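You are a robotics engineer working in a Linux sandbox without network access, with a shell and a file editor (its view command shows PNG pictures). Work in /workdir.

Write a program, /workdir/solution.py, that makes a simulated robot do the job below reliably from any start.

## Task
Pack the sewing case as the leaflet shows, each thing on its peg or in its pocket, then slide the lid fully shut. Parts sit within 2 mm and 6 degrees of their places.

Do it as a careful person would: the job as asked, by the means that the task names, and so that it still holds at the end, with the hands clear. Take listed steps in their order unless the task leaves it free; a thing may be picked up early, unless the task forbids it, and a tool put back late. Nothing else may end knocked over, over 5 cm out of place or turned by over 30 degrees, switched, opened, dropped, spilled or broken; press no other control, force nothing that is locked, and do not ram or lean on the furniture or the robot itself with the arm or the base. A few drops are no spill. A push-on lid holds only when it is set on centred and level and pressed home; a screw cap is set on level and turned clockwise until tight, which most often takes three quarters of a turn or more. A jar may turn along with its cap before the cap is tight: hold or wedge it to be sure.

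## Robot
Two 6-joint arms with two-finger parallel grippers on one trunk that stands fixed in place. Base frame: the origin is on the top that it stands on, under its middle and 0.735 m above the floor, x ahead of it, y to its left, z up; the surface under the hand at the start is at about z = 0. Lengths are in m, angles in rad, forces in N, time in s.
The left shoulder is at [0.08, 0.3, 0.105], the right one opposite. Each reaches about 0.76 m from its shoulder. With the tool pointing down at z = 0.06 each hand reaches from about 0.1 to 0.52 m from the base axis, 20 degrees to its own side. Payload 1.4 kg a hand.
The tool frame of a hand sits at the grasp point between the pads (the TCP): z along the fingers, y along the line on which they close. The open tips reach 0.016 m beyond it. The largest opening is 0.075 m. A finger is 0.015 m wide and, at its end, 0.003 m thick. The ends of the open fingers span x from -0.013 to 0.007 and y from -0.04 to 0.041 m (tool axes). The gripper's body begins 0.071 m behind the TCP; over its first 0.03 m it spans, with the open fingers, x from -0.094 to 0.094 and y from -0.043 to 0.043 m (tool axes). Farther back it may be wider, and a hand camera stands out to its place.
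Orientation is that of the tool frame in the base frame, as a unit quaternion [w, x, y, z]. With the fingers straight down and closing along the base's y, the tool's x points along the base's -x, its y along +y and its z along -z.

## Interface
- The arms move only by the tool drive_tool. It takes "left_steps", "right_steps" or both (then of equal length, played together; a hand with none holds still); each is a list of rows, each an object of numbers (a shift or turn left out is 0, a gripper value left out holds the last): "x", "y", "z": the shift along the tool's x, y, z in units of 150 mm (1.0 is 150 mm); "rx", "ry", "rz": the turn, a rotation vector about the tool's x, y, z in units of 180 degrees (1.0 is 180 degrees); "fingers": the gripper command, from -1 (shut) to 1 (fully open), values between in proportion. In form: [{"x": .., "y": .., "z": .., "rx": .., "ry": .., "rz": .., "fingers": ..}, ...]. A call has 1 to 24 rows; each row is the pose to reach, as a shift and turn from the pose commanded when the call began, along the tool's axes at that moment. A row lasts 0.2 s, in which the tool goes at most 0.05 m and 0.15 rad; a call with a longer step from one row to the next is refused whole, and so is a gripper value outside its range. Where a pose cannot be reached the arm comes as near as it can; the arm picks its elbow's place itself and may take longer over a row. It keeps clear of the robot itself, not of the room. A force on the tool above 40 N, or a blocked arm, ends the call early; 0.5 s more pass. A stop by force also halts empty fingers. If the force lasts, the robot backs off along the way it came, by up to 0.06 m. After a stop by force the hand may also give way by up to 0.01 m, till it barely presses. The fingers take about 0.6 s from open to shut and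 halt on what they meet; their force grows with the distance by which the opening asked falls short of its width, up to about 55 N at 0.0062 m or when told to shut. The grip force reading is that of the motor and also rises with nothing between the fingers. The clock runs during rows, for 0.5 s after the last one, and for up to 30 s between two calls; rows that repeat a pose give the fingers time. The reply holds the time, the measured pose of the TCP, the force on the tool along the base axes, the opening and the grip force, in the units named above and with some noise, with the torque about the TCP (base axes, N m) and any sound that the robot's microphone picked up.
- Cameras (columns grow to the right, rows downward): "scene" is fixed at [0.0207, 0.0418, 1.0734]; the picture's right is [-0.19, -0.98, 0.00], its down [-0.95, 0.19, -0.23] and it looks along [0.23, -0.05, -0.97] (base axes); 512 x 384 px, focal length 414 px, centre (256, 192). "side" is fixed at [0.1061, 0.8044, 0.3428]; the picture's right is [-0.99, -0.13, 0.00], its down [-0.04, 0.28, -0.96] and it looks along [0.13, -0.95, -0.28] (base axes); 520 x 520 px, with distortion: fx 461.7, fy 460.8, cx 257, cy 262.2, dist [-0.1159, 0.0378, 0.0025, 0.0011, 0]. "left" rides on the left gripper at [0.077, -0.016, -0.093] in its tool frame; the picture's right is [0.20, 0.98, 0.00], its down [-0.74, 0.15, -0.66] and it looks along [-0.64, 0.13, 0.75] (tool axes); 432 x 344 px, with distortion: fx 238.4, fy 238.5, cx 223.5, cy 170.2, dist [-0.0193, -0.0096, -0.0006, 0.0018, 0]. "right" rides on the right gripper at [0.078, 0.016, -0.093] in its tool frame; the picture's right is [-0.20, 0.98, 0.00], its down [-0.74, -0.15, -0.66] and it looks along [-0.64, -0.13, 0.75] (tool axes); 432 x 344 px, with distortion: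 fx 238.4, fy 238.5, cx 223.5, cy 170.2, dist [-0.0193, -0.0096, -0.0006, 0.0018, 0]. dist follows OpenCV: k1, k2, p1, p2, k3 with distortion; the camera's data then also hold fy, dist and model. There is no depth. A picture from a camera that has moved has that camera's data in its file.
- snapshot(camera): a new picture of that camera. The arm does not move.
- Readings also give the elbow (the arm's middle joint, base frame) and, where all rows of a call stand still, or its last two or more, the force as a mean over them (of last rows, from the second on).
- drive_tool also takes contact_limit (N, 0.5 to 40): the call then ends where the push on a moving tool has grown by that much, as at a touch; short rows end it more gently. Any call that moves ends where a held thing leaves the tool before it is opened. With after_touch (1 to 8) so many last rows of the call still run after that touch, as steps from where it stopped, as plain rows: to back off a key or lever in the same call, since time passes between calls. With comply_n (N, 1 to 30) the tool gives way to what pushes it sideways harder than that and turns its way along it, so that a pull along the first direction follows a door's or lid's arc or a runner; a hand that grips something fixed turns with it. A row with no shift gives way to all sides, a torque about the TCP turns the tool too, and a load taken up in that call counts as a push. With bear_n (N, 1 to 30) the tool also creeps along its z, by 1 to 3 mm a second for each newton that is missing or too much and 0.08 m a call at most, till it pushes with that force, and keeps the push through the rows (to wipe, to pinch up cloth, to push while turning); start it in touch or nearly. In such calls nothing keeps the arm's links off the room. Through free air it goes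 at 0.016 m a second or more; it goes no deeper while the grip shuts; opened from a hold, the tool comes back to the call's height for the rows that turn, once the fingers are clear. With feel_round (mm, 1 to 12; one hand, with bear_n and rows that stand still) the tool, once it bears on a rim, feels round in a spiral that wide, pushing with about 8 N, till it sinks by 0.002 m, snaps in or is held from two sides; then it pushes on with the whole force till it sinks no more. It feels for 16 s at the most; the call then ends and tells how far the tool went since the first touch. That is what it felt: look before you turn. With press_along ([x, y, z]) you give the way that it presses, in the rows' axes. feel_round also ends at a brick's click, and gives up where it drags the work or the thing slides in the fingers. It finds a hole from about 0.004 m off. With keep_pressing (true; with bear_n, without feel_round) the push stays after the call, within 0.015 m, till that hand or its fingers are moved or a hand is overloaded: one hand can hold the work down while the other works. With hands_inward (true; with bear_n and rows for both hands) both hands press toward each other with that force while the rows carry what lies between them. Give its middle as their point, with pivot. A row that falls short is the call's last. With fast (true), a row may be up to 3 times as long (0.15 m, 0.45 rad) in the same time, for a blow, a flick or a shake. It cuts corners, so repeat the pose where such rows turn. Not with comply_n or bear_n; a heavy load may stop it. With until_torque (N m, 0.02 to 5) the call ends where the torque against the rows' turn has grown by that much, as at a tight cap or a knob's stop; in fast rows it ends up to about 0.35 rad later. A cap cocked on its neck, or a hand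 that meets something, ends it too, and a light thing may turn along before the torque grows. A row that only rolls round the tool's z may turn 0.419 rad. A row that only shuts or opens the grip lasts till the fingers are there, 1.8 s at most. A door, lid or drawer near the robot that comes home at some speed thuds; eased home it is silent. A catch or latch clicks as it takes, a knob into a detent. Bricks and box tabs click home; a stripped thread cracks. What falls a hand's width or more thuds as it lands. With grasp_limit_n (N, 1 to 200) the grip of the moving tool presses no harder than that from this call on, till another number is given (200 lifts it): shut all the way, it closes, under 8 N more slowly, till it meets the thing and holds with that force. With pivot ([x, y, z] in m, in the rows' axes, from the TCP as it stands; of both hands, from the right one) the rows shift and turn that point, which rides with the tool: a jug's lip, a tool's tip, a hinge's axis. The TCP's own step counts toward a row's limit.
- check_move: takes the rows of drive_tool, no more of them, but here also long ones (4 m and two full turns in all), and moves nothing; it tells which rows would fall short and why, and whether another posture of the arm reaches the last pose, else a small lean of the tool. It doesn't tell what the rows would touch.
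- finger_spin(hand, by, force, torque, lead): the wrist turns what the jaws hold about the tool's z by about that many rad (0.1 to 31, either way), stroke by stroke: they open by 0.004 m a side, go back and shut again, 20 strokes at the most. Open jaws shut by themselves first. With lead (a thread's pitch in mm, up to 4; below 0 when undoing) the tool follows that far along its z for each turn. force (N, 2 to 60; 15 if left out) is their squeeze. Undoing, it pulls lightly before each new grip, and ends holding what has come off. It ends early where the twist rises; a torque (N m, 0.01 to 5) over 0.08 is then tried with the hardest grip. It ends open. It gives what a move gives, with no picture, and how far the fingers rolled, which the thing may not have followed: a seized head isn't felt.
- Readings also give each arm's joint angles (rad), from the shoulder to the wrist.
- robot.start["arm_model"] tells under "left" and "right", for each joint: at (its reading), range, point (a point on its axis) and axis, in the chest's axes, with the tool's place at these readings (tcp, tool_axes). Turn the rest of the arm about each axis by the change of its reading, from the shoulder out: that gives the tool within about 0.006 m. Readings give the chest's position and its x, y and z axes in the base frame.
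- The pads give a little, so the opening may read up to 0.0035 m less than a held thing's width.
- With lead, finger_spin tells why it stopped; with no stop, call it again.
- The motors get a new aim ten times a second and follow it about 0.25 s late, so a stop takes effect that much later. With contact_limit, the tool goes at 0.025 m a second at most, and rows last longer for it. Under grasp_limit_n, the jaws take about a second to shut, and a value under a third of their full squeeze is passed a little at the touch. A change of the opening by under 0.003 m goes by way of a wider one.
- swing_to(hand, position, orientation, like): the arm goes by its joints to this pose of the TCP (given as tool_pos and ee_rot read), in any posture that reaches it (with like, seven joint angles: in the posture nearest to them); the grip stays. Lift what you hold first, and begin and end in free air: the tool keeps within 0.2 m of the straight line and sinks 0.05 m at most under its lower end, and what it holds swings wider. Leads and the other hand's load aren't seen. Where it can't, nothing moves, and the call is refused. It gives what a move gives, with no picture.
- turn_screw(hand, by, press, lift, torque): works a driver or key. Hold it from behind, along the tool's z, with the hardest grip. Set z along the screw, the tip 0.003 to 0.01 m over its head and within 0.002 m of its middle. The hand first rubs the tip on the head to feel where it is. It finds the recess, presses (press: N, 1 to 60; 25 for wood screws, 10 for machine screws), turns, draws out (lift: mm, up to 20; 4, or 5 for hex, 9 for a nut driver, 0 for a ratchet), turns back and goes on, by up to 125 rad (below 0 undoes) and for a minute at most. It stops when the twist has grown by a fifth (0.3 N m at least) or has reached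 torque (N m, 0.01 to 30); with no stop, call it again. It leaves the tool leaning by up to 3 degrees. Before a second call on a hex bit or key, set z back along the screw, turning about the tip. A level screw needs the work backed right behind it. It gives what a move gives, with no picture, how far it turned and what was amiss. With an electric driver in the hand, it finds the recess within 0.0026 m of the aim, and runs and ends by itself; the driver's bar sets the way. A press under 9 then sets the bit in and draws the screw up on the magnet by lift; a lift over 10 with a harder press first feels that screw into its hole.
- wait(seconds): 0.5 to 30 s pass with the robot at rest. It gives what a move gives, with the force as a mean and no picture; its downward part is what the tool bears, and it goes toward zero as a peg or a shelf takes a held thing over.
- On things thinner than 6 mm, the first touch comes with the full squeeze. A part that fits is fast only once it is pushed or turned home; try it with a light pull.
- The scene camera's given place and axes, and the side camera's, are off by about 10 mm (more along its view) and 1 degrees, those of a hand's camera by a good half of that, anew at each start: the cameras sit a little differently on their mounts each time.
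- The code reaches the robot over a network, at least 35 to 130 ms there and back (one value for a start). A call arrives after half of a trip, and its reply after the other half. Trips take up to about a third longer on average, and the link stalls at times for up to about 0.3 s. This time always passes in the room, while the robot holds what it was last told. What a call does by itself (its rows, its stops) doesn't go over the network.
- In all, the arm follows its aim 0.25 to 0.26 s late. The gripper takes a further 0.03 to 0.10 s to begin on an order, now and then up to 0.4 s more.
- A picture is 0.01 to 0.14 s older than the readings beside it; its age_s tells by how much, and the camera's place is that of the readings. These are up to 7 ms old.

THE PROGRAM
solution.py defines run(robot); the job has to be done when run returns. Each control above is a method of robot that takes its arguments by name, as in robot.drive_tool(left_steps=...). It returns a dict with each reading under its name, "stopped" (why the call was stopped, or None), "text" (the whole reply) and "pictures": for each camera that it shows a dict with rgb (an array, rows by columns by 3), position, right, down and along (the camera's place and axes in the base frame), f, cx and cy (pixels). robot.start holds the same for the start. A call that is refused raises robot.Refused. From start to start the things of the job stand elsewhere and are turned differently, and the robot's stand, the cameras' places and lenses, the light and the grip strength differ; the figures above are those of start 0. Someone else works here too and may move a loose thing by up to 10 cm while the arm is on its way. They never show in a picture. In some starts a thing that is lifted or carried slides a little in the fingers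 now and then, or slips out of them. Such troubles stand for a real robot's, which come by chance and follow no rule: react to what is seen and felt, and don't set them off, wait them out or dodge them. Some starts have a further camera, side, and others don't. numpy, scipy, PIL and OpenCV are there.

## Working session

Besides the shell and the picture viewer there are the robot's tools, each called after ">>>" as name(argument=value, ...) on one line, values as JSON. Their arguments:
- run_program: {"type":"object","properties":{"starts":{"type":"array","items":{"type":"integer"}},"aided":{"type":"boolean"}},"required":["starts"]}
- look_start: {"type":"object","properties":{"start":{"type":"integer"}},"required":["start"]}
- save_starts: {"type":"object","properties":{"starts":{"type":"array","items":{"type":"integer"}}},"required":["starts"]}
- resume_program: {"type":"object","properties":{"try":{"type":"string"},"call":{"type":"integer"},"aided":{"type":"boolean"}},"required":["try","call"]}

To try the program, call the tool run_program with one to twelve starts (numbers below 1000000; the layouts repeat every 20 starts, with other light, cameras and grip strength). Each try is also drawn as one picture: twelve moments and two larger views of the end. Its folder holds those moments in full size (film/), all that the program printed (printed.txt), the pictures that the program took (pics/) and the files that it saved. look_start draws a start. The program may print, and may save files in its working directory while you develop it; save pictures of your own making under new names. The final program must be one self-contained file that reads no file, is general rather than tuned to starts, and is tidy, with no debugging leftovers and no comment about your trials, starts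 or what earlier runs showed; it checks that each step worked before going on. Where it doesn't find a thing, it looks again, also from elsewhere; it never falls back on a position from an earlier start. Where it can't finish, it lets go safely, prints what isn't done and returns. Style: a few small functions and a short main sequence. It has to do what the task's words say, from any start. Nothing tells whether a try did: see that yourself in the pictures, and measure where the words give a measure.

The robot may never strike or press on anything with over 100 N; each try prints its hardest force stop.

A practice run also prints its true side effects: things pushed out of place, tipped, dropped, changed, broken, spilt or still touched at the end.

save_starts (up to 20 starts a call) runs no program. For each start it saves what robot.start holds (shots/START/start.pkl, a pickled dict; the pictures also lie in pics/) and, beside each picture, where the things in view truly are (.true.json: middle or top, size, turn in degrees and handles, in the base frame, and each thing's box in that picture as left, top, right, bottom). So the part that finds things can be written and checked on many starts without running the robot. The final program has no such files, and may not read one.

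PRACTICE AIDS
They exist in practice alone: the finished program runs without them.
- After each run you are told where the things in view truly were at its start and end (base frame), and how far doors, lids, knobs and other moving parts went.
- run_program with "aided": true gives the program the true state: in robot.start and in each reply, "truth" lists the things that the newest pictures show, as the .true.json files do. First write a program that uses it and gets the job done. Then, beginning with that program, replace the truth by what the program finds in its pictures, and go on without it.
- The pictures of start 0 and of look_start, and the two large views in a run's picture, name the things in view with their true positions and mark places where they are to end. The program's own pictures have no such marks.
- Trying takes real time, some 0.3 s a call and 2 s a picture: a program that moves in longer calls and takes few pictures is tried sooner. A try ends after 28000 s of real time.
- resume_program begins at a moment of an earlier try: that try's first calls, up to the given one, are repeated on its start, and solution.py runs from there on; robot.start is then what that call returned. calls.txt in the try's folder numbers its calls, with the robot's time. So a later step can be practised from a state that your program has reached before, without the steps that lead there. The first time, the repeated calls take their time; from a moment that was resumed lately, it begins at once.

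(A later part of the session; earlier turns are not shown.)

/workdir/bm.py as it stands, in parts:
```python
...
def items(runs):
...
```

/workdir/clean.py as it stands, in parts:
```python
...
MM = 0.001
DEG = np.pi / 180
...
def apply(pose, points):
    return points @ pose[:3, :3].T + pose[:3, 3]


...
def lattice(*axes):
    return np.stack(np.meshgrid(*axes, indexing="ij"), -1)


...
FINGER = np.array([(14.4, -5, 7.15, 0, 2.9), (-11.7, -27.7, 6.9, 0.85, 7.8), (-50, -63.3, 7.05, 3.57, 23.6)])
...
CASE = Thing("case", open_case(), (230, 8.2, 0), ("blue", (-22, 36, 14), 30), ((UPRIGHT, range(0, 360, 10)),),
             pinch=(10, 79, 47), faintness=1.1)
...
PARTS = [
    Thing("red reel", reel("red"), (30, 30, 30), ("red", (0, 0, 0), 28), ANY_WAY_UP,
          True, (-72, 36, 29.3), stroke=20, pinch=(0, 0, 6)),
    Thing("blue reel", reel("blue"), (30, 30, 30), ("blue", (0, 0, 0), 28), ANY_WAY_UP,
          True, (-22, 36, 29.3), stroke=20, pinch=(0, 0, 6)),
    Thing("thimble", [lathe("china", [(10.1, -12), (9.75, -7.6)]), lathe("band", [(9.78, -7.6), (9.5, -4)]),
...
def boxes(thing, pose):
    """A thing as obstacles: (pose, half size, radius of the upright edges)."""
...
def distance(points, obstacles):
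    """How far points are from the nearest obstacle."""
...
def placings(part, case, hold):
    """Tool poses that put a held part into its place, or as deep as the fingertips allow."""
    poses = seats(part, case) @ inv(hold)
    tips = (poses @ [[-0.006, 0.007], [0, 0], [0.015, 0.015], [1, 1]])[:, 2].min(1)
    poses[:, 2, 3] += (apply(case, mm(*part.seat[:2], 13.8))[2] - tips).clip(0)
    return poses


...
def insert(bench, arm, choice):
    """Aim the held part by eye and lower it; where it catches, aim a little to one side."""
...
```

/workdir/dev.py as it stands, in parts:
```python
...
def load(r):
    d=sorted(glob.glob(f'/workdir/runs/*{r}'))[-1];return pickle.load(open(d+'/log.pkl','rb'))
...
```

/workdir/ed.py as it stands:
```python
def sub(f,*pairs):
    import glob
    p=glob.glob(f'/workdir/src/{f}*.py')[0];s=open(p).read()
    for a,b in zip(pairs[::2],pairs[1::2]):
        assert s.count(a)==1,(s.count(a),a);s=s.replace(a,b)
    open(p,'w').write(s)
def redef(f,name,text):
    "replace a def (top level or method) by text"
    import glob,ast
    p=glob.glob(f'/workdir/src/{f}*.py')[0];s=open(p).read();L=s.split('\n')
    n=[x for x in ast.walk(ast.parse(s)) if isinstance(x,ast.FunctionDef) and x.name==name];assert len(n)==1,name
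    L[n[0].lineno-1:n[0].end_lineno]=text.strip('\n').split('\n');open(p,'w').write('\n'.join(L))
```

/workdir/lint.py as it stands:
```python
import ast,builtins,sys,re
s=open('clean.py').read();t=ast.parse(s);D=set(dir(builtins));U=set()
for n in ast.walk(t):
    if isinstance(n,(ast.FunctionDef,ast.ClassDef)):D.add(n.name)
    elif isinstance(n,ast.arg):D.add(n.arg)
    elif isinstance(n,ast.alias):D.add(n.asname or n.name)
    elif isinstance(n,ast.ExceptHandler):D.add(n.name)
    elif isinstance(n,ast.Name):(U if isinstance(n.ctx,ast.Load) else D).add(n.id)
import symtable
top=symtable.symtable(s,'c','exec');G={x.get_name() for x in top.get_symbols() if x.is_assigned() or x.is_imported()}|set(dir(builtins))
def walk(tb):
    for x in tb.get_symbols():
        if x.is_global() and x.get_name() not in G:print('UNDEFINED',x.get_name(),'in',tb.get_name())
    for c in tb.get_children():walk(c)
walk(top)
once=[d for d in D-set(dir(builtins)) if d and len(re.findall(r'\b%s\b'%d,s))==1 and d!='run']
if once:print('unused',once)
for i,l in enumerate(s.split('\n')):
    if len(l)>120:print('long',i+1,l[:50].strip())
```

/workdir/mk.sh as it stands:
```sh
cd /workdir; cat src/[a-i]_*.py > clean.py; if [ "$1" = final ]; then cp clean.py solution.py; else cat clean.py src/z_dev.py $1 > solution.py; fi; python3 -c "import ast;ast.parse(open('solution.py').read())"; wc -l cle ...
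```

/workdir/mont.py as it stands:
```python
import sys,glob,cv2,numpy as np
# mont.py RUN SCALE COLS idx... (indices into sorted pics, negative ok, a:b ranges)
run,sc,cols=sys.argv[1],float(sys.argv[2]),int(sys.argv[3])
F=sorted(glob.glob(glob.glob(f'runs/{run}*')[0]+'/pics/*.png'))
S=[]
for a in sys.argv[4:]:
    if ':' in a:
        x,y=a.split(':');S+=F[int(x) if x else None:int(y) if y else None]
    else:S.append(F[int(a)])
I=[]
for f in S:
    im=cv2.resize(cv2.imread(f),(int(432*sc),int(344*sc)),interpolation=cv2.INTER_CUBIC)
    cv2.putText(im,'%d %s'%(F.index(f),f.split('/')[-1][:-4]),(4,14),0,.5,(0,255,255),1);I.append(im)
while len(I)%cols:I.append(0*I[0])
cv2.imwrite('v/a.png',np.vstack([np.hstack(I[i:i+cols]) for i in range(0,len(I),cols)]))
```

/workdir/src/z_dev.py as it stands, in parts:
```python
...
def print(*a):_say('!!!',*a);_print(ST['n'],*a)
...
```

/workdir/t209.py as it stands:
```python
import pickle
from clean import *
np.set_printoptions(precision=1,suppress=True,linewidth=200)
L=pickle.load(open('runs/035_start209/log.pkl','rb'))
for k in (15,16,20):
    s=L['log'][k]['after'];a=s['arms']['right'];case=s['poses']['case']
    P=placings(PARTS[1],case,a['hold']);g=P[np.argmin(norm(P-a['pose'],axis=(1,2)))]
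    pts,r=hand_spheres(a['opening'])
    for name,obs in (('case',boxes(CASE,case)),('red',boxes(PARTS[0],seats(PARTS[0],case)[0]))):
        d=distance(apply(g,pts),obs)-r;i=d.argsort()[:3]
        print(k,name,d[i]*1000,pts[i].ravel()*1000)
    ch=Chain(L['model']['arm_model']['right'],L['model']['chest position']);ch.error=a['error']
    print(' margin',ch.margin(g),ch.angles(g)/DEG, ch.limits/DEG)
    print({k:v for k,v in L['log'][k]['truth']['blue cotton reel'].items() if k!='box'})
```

View /workdir/v/a.png

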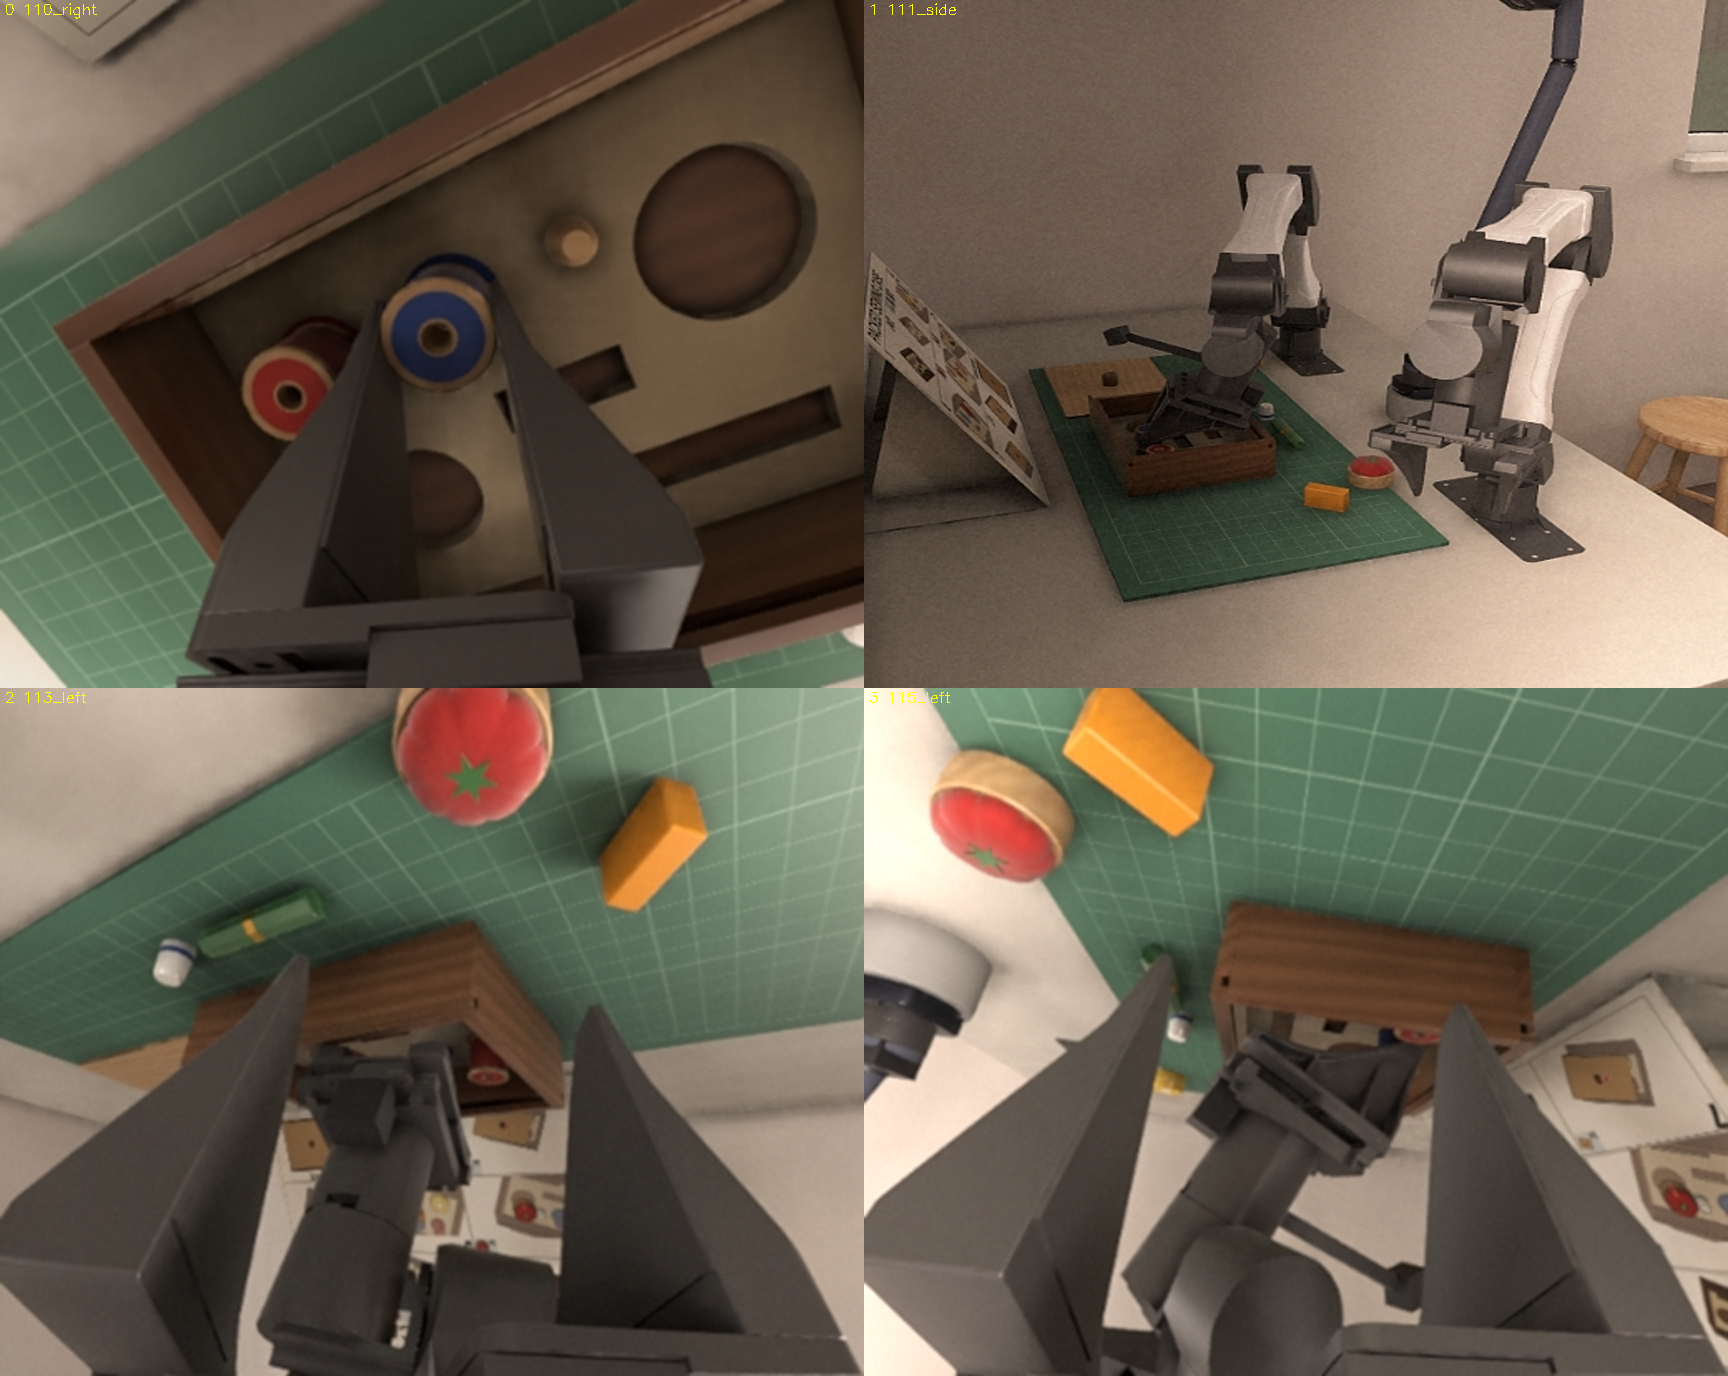

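```bash
cd /workdir && python3 - <<'E'
from ed import *
redef('f_','hand_spheres','''
def hand_spheres(opening):
    """Middles and radii of balls that outline the fingers, their roots, the gripper's body, camera and wrist."""
    pad = opening / MM / 2
    sections = [[np.interp(-z, -FINGER[:, 0], column) for column in FINGER.T] for z in np.linspace(14.4, -50, 12)]
    fingers = [(x, side * (pad + y), z) for z, x0, x1, y0, y1 in sections
               for x, y in ((x0, y0), (x0, y1), (x1, y0), (x1, y1), ((x0 + x1) / 2, y1)) for side in (1, -1)]
    groups = [(fingers, 1), (lattice([-88, -74], np.linspace(-pad - 18, pad + 18, 7), [-62]), 6),
              (lattice(np.linspace(-84, 0, 7), np.linspace(-36, 36, 6), [-76]), 10),
              (lattice([72, 86], np.linspace(-30, 30, 5), [-89]), 10), (lattice([96], [-26, 0, 26], [-108]), 14),
              (lattice([-44], [0], [-120, -160, -200]), 42)]
    return (np.vstack([np.reshape(points, (-1, 3)) for points, _ in groups]) * MM,
            np.concatenate([np.full(np.size(points) // 3, radius) for points, radius in groups]) * MM)
''')
E
sh mk.sh; python3 t209.py | grep case
cat > t210.py <<'E'
import pickle,glob,sys
sys.path.insert(0,'old')
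import final_v3 as O
from clean import *
np.set_printoptions(precision=1,suppress=True,linewidth=200)
# gap of the new spheres at every insertion that was really made
rows=[]
for r in sorted(glob.glob('runs/03[0-35]_*')):
    L=pickle.load(open(r+'/log.pkl','rb'))['log'];cnt={}
    for e in L:
        if 'insert' not in e['why']:continue
        s=e['after'];a=s['arms'][e['cam']]
        if not a['load']:continue
        part=[p for p in PARTS if p.name==a['load']][0];case=s['poses']['case']
        P=placings(part,case,a['hold']);g=P[np.argmin(norm(P-a['pose'],axis=(1,2)))]
        gs=[]
        for f in (O.hand_spheres,hand_spheres):
            pts,rr=f(a['opening']+.006);gs.append((distance(apply(g,pts),boxes(CASE,case))-rr).min()*1000)
        cnt.setdefault((part.name,round(np.arcsin(a['hold'][0,2])/DEG/10)),[]).append((*gs,np.arcsin(a['hold'][0,2])/DEG))
    for k,v in cnt.items():rows.append((v[-1][1],v[-1][0],v[-1][2],len(v),k[0],r))
rows.sort()
print(len(rows))
for x in [x for x in rows if x[0]<x[1]-.5][:20]:print('new %.1f old %.1f lean %.0f pics %d %s %s'%x)
E
python3 t210.py
```

```text
1668 clean.py
15 case [-4.1 -4.  -2.6] [-88.   32.6 -62.  -88.   21.8 -62.  -88.   10.9 -62. ]
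16 case [-4.7 -4.7 -3. ] [-88.   32.6 -62.  -88.   21.8 -62.  -88.   10.9 -62. ]
20 case [-4.9 -4.9 -3.2] [-88.   32.6 -62.  -88.   21.8 -62.  -88.   10.9 -62. ]
357
new -5.6 old 4.7 lean 26 pics 14 blue reel runs/035_start209
new -2.2 old 8.2 lean 26 pics 13 blue reel runs/030_start89
new -0.6 old 9.8 lean 25 pics 1 blue reel runs/030_start89
```

```bash
cd /workdir && sh mk.sh final && cp clean.py old/final_v4.py && cmp clean.py solution.py
```

```text
1668 clean.py
```

>>> run_program(starts=[212,213,214,215,216,217,218,219,220,221,222,229])

```text
start 212: the program ran to its end; ended at 466 s after 307 calls; force stops 0; side effects: none; picture: runs/037_start212/film.png
truly, at the start (base frame, m): wooden sewing case middle [0.364, -0.031, 0.035], turned -88.0 degrees; red cotton reel middle [0.37, 0.214, 0.021], turned 27.0 degrees; blue cotton reel middle [0.176, 0.061, 0.021], turned 134.0 degrees; china thimble middle [0.378, 0.164, 0.018], turned 44.0 degrees; tomato pincushion middle [0.38, 0.304, 0.02], turned -103.0 degrees; round pocket tape middle [0.186, -0.197, 0.017], turned 162.0 degrees; beeswax block middle [0.44, 0.227, 0.02], turned -118.0 degrees; green needle case middle [0.229, -0.026, 0.014], turned -168.0 degrees; sliding lid middle [0.34, -0.287, 0.019], turned 99.0 degrees; sewing case project board middle [0.335, -0.062, 0.003], turned -88.0 degrees; sewing case leaflet middle [0.623, -0.084, 0.133], turned -90.0 degrees
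truly, at the end (base frame, m): wooden sewing case middle [0.364, -0.031, 0.035], turned -88.0 degrees; red cotton reel middle [0.398, 0.042, 0.035], turned -12.0 degrees; blue cotton reel middle [0.4, -0.007, 0.035], turned -163.0 degrees; china thimble middle [0.405, -0.05, 0.032], turned 25.0 degrees; tomato pincushion middle [0.389, -0.093, 0.029], turned -159.0 degrees; round pocket tape middle [0.335, 0.032, 0.023], turned 31.0 degrees; beeswax block middle [0.358, -0.032, 0.026], turned 92.0 degrees; green needle case middle [0.32, -0.068, 0.022], turned 2.0 degrees; sliding lid middle [0.365, -0.035, 0.066], turned 92.0 degrees; folded pink t-shirt middle [0.247, 0.745, 0.031], turned -89.0 degrees; folded pink t-shirt middle [0.25, 0.749, 0.01], turned -91.0 degrees; sewing case project board middle [0.335, -0.062, 0.003], turned -88.0 degrees

start 213: the program ran to its end; ended at 442 s after 285 calls; force stops 0; side effects: none; picture: runs/037_start213/film.png
truly, at the start (base frame, m): wooden sewing case middle [0.372, 0.11, 0.035], turned -87.0 degrees; red cotton reel middle [0.454, 0.406, 0.021], turned -88.0 degrees; blue cotton reel middle [0.185, 0.083, 0.021], turned -103.0 degrees; china thimble middle [0.447, 0.294, 0.018], turned -64.0 degrees; tomato pincushion middle [0.197, 0.352, 0.023], turned 140.0 degrees; round pocket tape middle [0.195, -0.014, 0.017], turned -27.0 degrees; beeswax block middle [0.377, 0.329, 0.02], turned 59.0 degrees; green needle case middle [0.237, 0.113, 0.014], turned -172.0 degrees; sliding lid middle [0.38, -0.244, 0.019], turned -101.0 degrees; sewing case project board middle [0.344, 0.079, 0.003], turned -87.0 degrees; sewing case leaflet middle [0.635, 0.09, 0.133], turned -90.0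 degrees
truly, at the end (base frame, m): wooden sewing case middle [0.372, 0.11, 0.035], turned -87.0 degrees; red cotton reel middle [0.404, 0.184, 0.035], turned 168.0 degrees; blue cotton reel middle [0.407, 0.134, 0.035], turned -56.0 degrees; china thimble middle [0.413, 0.093, 0.032], turned -65.0 degrees; tomato pincushion middle [0.397, 0.05, 0.029], turned -22.0 degrees; round pocket tape middle [0.341, 0.172, 0.023], turned -39.0 degrees; beeswax block middle [0.367, 0.11, 0.026], turned -87.0 degrees; green needle case middle [0.328, 0.072, 0.022], turned -160.0 degrees; sliding lid middle [0.373, 0.106, 0.066], turned -87.0 degrees; sewing case project board middle [0.344, 0.079, 0.003], turned -87.0 degrees

start 214: the program ran to its end; ended at 549 s after 345 calls; force stops 0; side effects: none; picture: runs/037_start214/film.png
truly, at the start (base frame, m): wooden sewing case middle [0.415, -0.2, 0.035], turned -99.0 degrees; red cotton reel middle [0.302, 0.248, 0.019], turned 118.0 degrees; blue cotton reel middle [0.124, -0.031, 0.015], turned 177.0 degrees; china thimble middle [0.267, 0.167, 0.018], turned -74.0 degrees; tomato pincushion middle [0.349, 0.046, 0.023], turned -164.0 degrees; round pocket tape middle [0.204, -0.141, 0.017], turned -86.0 degrees; beeswax block middle [0.36, 0.309, 0.014], turned -49.0 degrees; green needle case middle [0.25, -0.07, 0.014], turned 157.0 degrees; sliding lid middle [0.427, -0.439, 0.019], turned 173.0 degrees; sewing case project board middle [0.355, -0.11, 0.003], turned -90.0 degrees; sewing case leaflet middle [0.647, -0.1, 0.133], turned -91.0 degrees; folded pink t-shirt middle [0.247, 0.695, 0.031], turned -89.0 degrees; folded pink t-shirt middle [0.25, 0.699, 0.01], turned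 -91.0 degrees
truly, at the end (base frame, m): wooden sewing case middle [0.415, -0.2, 0.035], turned -99.0 degrees; red cotton reel middle [0.463, -0.135, 0.035], turned 91.0 degrees; blue cotton reel middle [0.454, -0.184, 0.035], turned 93.0 degrees; china thimble middle [0.452, -0.226, 0.032], turned -174.0 degrees; tomato pincushion middle [0.427, -0.264, 0.029], turned -144.0 degrees; round pocket tape middle [0.399, -0.132, 0.023], turned 158.0 degrees; beeswax block middle [0.41, -0.199, 0.026], turned -99.0 degrees; green needle case middle [0.364, -0.229, 0.022], turned 168.0 degrees; sliding lid middle [0.414, -0.204, 0.066], turned -99.0 degrees; folded pink t-shirt middle [0.247, 0.695, 0.031], turned -89.0 degrees; folded pink t-shirt middle [0.25, 0.699, 0.01], turned -91.0 degrees; sewing case project board middle [0.355, -0.11, 0.003], turned -90.0 degrees

start 215: the program ran to its end; ended at 481 s after 307 calls; force stops 0; side effects: none; picture: runs/037_start215/film.png
truly, at the start (base frame, m): wooden sewing case middle [0.384, 0.106, 0.035], turned -90.0 degrees; red cotton reel middle [0.518, 0.457, 0.015], turned 99.0 degrees; blue cotton reel middle [0.188, 0.031, 0.02], turned 1.0 degrees; china thimble middle [0.283, 0.347, 0.018], turned 28.0 degrees; tomato pincushion middle [0.401, 0.335, 0.023], turned -24.0 degrees; round pocket tape middle [0.199, -0.133, 0.017], turned -75.0 degrees; beeswax block middle [0.195, 0.087, 0.02], turned 52.0 degrees; green needle case middle [0.249, 0.116, 0.014], turned -177.0 degrees; sliding lid middle [0.369, -0.155, 0.019], turned -79.0 degrees; sewing case project board middle [0.354, 0.076, 0.003], turned -90.0 degrees; sewing case leaflet middle [0.638, 0.09, 0.133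], turned -90.0 degrees
truly, at the end (base frame, m): wooden sewing case middle [0.384, 0.106, 0.035], turned -90.0 degrees; red cotton reel middle [0.421, 0.178, 0.035], turned -8.0 degrees; blue cotton reel middle [0.421, 0.128, 0.035], turned 76.0 degrees; china thimble middle [0.424, 0.085, 0.032], turned 20.0 degrees; tomato pincushion middle [0.406, 0.043, 0.029], turned -127.0 degrees; round pocket tape middle [0.357, 0.17, 0.023], turned -163.0 degrees; beeswax block middle [0.378, 0.106, 0.026], turned 91.0 degrees; green needle case middle [0.339, 0.07, 0.022], turned 0.0 degrees; sliding lid middle [0.385, 0.102, 0.066], turned -90.0 degrees; sewing case project board middle [0.354, 0.076, 0.003], turned -90.0 degrees

start 216: the program ran to its end; ended at 498 s after 307 calls; force stops 0; side effects: none; picture: runs/037_start216/film.png
truly, at the start (base frame, m): wooden sewing case middle [0.385, 0.02, 0.035], turned -90.0 degrees; red cotton reel middle [0.226, 0.131, 0.021], turned -56.0 degrees; blue cotton reel middle [0.251, -0.137, 0.021], turned -32.0 degrees; china thimble middle [0.479, 0.179, 0.018], turned -173.0 degrees; tomato pincushion middle [0.379, 0.348, 0.021], turned 118.0 degrees; round pocket tape middle [0.145, -0.005, 0.011], turned -40.0 degrees; beeswax block middle [0.481, 0.304, 0.02], turned -159.0 degrees; green needle case middle [0.25, 0.03, 0.014], turned -176.0 degrees; sliding lid middle [0.415, -0.238, 0.019], turned -90.0 degrees; sewing case project board middle [0.355, -0.01, 0.003], turned -90.0 degrees; sewing case leaflet middle [0.637, -0.064, 0.133], turned -90.0 degrees
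truly, at the end (base frame, m): wooden sewing case middle [0.385, 0.02, 0.035], turned -90.0 degrees; red cotton reel middle [0.421, 0.092, 0.035], turned -81.0 degrees; blue cotton reel middle [0.421, 0.042, 0.035], turned 27.0 degrees; china thimble middle [0.425, 0.0, 0.032], turned 161.0 degrees; tomato pincushion middle [0.407, -0.042, 0.029], turned 1.0 degrees; round pocket tape middle [0.357, 0.085, 0.023], turned -49.0 degrees; beeswax block middle [0.379, 0.02, 0.026], turned 91.0 degrees; green needle case middle [0.339, -0.016, 0.022], turned -6.0 degrees; sliding lid middle [0.385, 0.016, 0.066], turned -90.0 degrees
Trying again: the fingers missed the tape
Trying again: the right arm stopped: stopped in row 6 (right hand): the held thing left the tool; the commanded pose is now the measured one

start 217: the program ran to its end; ended at 525 s after 323 calls; force stops 0; side effects: none; picture: runs/037_start217/film.png
truly, at the start (base frame, m): wooden sewing case middle [0.391, -0.011, 0.035], turned 0.0 degrees; red cotton reel middle [0.197, 0.276, 0.015], turned 28.0 degrees; blue cotton reel middle [0.282, -0.465, 0.021], turned -86.0 degrees; china thimble middle [0.295, 0.117, 0.018], turned 7.0 degrees; tomato pincushion middle [0.232, 0.165, 0.023], turned 108.0 degrees; round pocket tape middle [0.222, -0.412, 0.017], turned 76.0 degrees; beeswax block middle [0.53, 0.162, 0.014], turned -125.0 degrees; green needle case middle [0.246, -0.093, 0.014], turned -152.0 degrees; sliding lid middle [0.403, -0.417, 0.019], turned -88.0 degrees; sewing case project board middle [0.352, -0.13, 0.003], turned -88.0 degrees; sewing case leaflet middle [0.635, -0.11, 0.133], turned -90.0 degrees; folded pink t-shirt middle [0.247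, 0.695, 0.031], turned -89.0 degrees; folded pink t-shirt middle [0.25, 0.699, 0.01], turned -91.0 degrees
truly, at the end (base frame, m): wooden sewing case middle [0.365, -0.012, 0.035], turned -85.0 degrees; red cotton reel middle [0.394, 0.062, 0.035], turned -31.0 degrees; blue cotton reel middle [0.399, 0.013, 0.035], turned -53.0 degrees; china thimble middle [0.406, -0.029, 0.032], turned -8.0 degrees; tomato pincushion middle [0.393, -0.072, 0.029], turned 39.0 degrees; round pocket tape middle [0.331, 0.048, 0.023], turned 54.0 degrees; beeswax block middle [0.359, -0.013, 0.026], turned 96.0 degrees; green needle case middle [0.323, -0.053, 0.022], turned -126.0 degrees; sliding lid middle [0.366, -0.016, 0.066], turned -85.0 degrees; folded pink t-shirt middle [0.247, 0.695, 0.031], turned -89.0 degrees; folded pink t-shirt middle [0.25, 0.699, 0.01], turned -91.0 degrees; sewing case project board middle [0.352, -0.13, 0.003], turned -88.0 degrees; black lower mast middle [0.189, -0.402, -0.314], turned -90.0 degrees; silver upper mast middle [0.189, -0.348, -0.312], turned -90.0 degrees

start 218: the program ran to its end; ended at 490 s after 321 calls; force stops 0; side effects: none; picture: runs/037_start218/film.png
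truly, at the start (base frame, m): wooden sewing case middle [0.385, -0.03, 0.035], turned -90.0 degrees; red cotton reel middle [0.499, 0.307, 0.015], turned -179.0 degrees; blue cotton reel middle [0.222, -0.324, 0.021], turned 155.0 degrees; china thimble middle [0.252, 0.05, 0.018], turned -177.0 degrees; tomato pincushion middle [0.477, 0.233, 0.023], turned -20.0 degrees; round pocket tape middle [0.248, -0.122, 0.017], turned -103.0 degrees; beeswax block middle [0.222, 0.232, 0.02], turned 1.0 degrees; green needle case middle [0.25, -0.02, 0.014], turned -175.0 degrees; sliding lid middle [0.415, -0.288, 0.019], turned -90.0 degrees; sewing case project board middle [0.355, -0.06, 0.003], turned -90.0 degrees; sewing case leaflet middle [0.635, -0.042, 0.133], turned -92.0 degrees
truly, at the end (base frame, m): wooden sewing case middle [0.385, -0.03, 0.035], turned -90.0 degrees; red cotton reel middle [0.421, 0.042, 0.035], turned 107.0 degrees; blue cotton reel middle [0.421, -0.008, 0.035], turned -144.0 degrees; china thimble middle [0.424, -0.05, 0.032], turned 95.0 degrees; tomato pincushion middle [0.408, -0.092, 0.029], turned -83.0 degrees; round pocket tape middle [0.358, 0.034, 0.023], turned -29.0 degrees; beeswax block middle [0.379, -0.03, 0.026], turned -89.0 degrees; sliding lid middle [0.385, -0.034, 0.066], turned -90.0 degrees; folded pink t-shirt middle [0.247, 0.745, 0.031], turned -89.0 degrees; folded pink t-shirt middle [0.25, 0.749, 0.01], turned -91.0 degrees; sewing case project board middle [0.355, -0.06, 0.003], turned -90.0 degrees

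start 219: the program ran to its end; ended at 533 s after 344 calls; force stops 0; side effects: none; picture: runs/037_start219/film.png
truly, at the start (base frame, m): wooden sewing case middle [0.355, -0.032, 0.035], turned -89.0 degrees; red cotton reel middle [0.18, 0.125, 0.021], turned -121.0 degrees; blue cotton reel middle [0.239, -0.115, 0.021], turned 16.0 degrees; china thimble middle [0.212, 0.174, 0.018], turned -177.0 degrees; tomato pincushion middle [0.486, 0.202, 0.022], turned -34.0 degrees; round pocket tape middle [0.197, -0.262, 0.017], turned 114.0 degrees; beeswax block middle [0.399, 0.312, 0.008], turned 20.0 degrees; green needle case middle [0.22, -0.025, 0.014], turned -179.0 degrees; sliding lid middle [0.379, -0.327, 0.019], turned 89.0 degrees; sewing case leaflet middle [0.625, -0.146, 0.133], turned -90.0 degrees; sewing case project board middle [0.326, -0.063, 0.003], turned -89.0 degrees
truly, at the end (base frame, m): wooden sewing case middle [0.355, -0.032, 0.035], turned -89.0 degrees; red cotton reel middle [0.39, 0.041, 0.035], turned -149.0 degrees; blue cotton reel middle [0.391, -0.009, 0.035], turned 20.0 degrees; china thimble middle [0.397, -0.051, 0.032], turned 96.0 degrees; tomato pincushion middle [0.379, -0.094, 0.029], turned -81.0 degrees; round pocket tape middle [0.326, 0.031, 0.023], turned 84.0 degrees; beeswax block middle [0.35, -0.032, 0.026], turned -88.0 degrees; green needle case middle [0.311, -0.07, 0.022], turned 1.0 degrees; sliding lid middle [0.356, -0.036, 0.066], turned 91.0 degrees; folded pink t-shirt middle [0.247, 0.745, 0.031], turned -89.0 degrees; sewing case project board middle [0.326, -0.063, 0.003], turned -89.0 degrees

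start 220: the program ran to its end; ended at 608 s after 374 calls; force stops 0; side effects: none; picture: runs/037_start220/film.png
truly, at the start (base frame, m): wooden sewing case middle [0.385, -0.033, 0.035], turned -90.0 degrees; red cotton reel middle [0.38, 0.231, 0.021], turned 157.0 degrees; blue cotton reel middle [0.502, -0.174, 0.021], turned 155.0 degrees; china thimble middle [0.407, 0.167, 0.018], turned 82.0 degrees; tomato pincushion middle [0.185, 0.162, 0.021], turned 155.0 degrees; round pocket tape middle [0.177, -0.328, 0.014], turned 10.0 degrees; beeswax block middle [0.391, 0.307, 0.017], turned -52.0 degrees; green needle case middle [0.25, -0.023, 0.014], turned 177.0 degrees; sliding lid middle [0.328, -0.399, 0.019], turned 91.0 degrees; sewing case project board middle [0.355, -0.063, 0.003], turned -90.0 degrees; sewing case leaflet middle [0.643, -0.121, 0.133], turned -90.0 degrees
truly, at the end (base frame, m): wooden sewing case middle [0.385, -0.033, 0.035], turned -90.0 degrees; red cotton reel middle [0.421, 0.04, 0.035], turned 70.0 degrees; blue cotton reel middle [0.421, -0.011, 0.035], turned 175.0 degrees; china thimble middle [0.425, -0.053, 0.032], turned 52.0 degrees; tomato pincushion middle [0.407, -0.094, 0.029], turned 180.0 degrees; round pocket tape middle [0.357, 0.031, 0.023], turned 9.0 degrees; beeswax block middle [0.379, -0.033, 0.026], turned -89.0 degrees; green needle case middle [0.34, -0.068, 0.022], turned -162.0 degrees; sliding lid middle [0.385, -0.036, 0.066], turned 90.0 degrees; folded pink t-shirt middle [0.247, 0.745, 0.031], turned -89.0 degrees; folded pink t-shirt middle [0.25, 0.749, 0.01], turned -91.0 degrees; sewing case project board middle [0.355, -0.063, 0.003], turned -90.0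 degrees
Trying again: the needle case is not over its place

start 221: the program ran to its end; ended at 425 s after 273 calls; force stops 0; side effects: none; picture: runs/037_start221/film.png
truly, at the start (base frame, m): wooden sewing case middle [0.367, 0.05, 0.035], turned -91.0 degrees; red cotton reel middle [0.407, 0.458, 0.015], turned 166.0 degrees; blue cotton reel middle [0.183, -0.036, 0.021], turned 90.0 degrees; china thimble middle [0.238, 0.223, 0.018], turned -64.0 degrees; tomato pincushion middle [0.195, 0.155, 0.023], turned 146.0 degrees; round pocket tape middle [0.224, -0.126, 0.017], turned -85.0 degrees; beeswax block middle [0.347, 0.324, 0.02], turned -7.0 degrees; green needle case middle [0.232, 0.061, 0.014], turned 178.0 degrees; sliding lid middle [0.38, -0.284, 0.019], turned -71.0 degrees; sewing case project board middle [0.337, 0.02, 0.003], turned -91.0 degrees; sewing case leaflet middle [0.631, 0.016, 0.133], turned -89.0 degrees
truly, at the end (base frame, m): wooden sewing case middle [0.367, 0.05, 0.035], turned -91.0 degrees; red cotton reel middle [0.403, 0.122, 0.035], turned 44.0 degrees; blue cotton reel middle [0.403, 0.071, 0.035], turned 139.0 degrees; china thimble middle [0.407, 0.029, 0.032], turned -5.0 degrees; tomato pincushion middle [0.388, -0.012, 0.029], turned 101.0 degrees; round pocket tape middle [0.34, 0.114, 0.023], turned -160.0 degrees; beeswax block middle [0.361, 0.049, 0.026], turned -90.0 degrees; green needle case middle [0.321, 0.014, 0.022], turned -163.0 degrees; sliding lid middle [0.366, 0.046, 0.066], turned -91.0 degrees; sewing case project board middle [0.337, 0.02, 0.003], turned -91.0 degrees

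start 222: the program ran to its end; ended at 475 s after 296 calls; force stops 0; side effects: none; picture: runs/037_start222/film.png
truly, at the start (base frame, m): wooden sewing case middle [0.385, -0.08, 0.035], turned -90.0 degrees; red cotton reel middle [0.479, 0.122, 0.021], turned -94.0 degrees; blue cotton reel middle [0.196, -0.075, 0.021], turned 92.0 degrees; china thimble middle [0.346, 0.188, 0.018], turned -61.0 degrees; tomato pincushion middle [0.152, 0.074, 0.017], turned 115.0 degrees; round pocket tape middle [0.246, -0.44, 0.017], turned 93.0 degrees; beeswax block middle [0.407, 0.252, 0.018], turned 129.0 degrees; green needle case middle [0.25, -0.07, 0.014], turned 180.0 degrees; sliding lid middle [0.415, -0.338, 0.019], turned -90.0 degrees; sewing case project board middle [0.355, -0.11, 0.003], turned -90.0 degrees; sewing case leaflet middle [0.637, -0.157, 0.133], turned -90.0 degrees
truly, at the end (base frame, m): wooden sewing case middle [0.385, -0.08, 0.035], turned -90.0 degrees; red cotton reel middle [0.421, -0.008, 0.035], turned -143.0 degrees; blue cotton reel middle [0.421, -0.058, 0.035], turned 63.0 degrees; china thimble middle [0.425, -0.1, 0.032], turned -32.0 degrees; tomato pincushion middle [0.407, -0.142, 0.029], turned 68.0 degrees; round pocket tape middle [0.357, -0.016, 0.023], turned 64.0 degrees; beeswax block middle [0.379, -0.08, 0.026], turned 90.0 degrees; green needle case middle [0.339, -0.116, 0.022], turned -163.0 degrees; sliding lid middle [0.385, -0.084, 0.066], turned -90.0 degrees; sewing case project board middle [0.355, -0.11, 0.003], turned -90.0 degrees; black lower mast middle [0.189, -0.402, -0.314], turned -90.0 degrees; silver upper mast middle [0.189, -0.348, -0.312], turned -90.0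 degrees

start 229: the program ran to its end; ended at 488 s after 290 calls; force stops 0; side effects: none; picture: runs/037_start229/film.png
truly, at the start (base frame, m): wooden sewing case middle [0.335, 0.02, 0.035], turned -90.0 degrees; red cotton reel middle [0.404, 0.18, 0.021], turned 96.0 degrees; blue cotton reel middle [0.135, -0.2, 0.019], turned 61.0 degrees; china thimble middle [0.201, -0.047, 0.018], turned -151.0 degrees; tomato pincushion middle [0.157, 0.18, 0.023], turned -99.0 degrees; round pocket tape middle [0.152, -0.273, 0.017], turned -19.0 degrees; beeswax block middle [0.228, 0.225, 0.02], turned -43.0 degrees; green needle case middle [0.2, 0.03, 0.014], turned -177.0 degrees; sliding lid middle [0.365, -0.238, 0.019], turned -90.0 degrees; sewing case leaflet middle [0.597, -0.086, 0.133], turned -90.0 degrees; sewing case project board middle [0.305, -0.01, 0.003], turned -90.0 degrees
truly, at the end (base frame, m): wooden sewing case middle [0.335, 0.02, 0.035], turned -90.0 degrees; red cotton reel middle [0.371, 0.092, 0.035], turned -37.0 degrees; blue cotton reel middle [0.371, 0.042, 0.035], turned -133.0 degrees; china thimble middle [0.375, 0.0, 0.032], turned 125.0 degrees; tomato pincushion middle [0.357, -0.042, 0.029], turned 173.0 degrees; round pocket tape middle [0.307, 0.085, 0.023], turned -141.0 degrees; beeswax block middle [0.329, 0.02, 0.026], turned -90.0 degrees; green needle case middle [0.289, -0.016, 0.022], turned 0.0 degrees; sliding lid middle [0.335, 0.016, 0.066], turned -90.0 degrees; sewing case project board middle [0.305, -0.01, 0.003], turned -90.0 degrees
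```

```bash
cd /workdir && python3 mont.py 037_start218 1.3 2 -12:-8 && cp v/a.png v/b.png && python3 mont.py 037_start216 0.55 7 -42: && cp v/a.png v/c.png && python3 mont.py 037_start220 0.6 6 -26:-8
```

```text
(no output)
```

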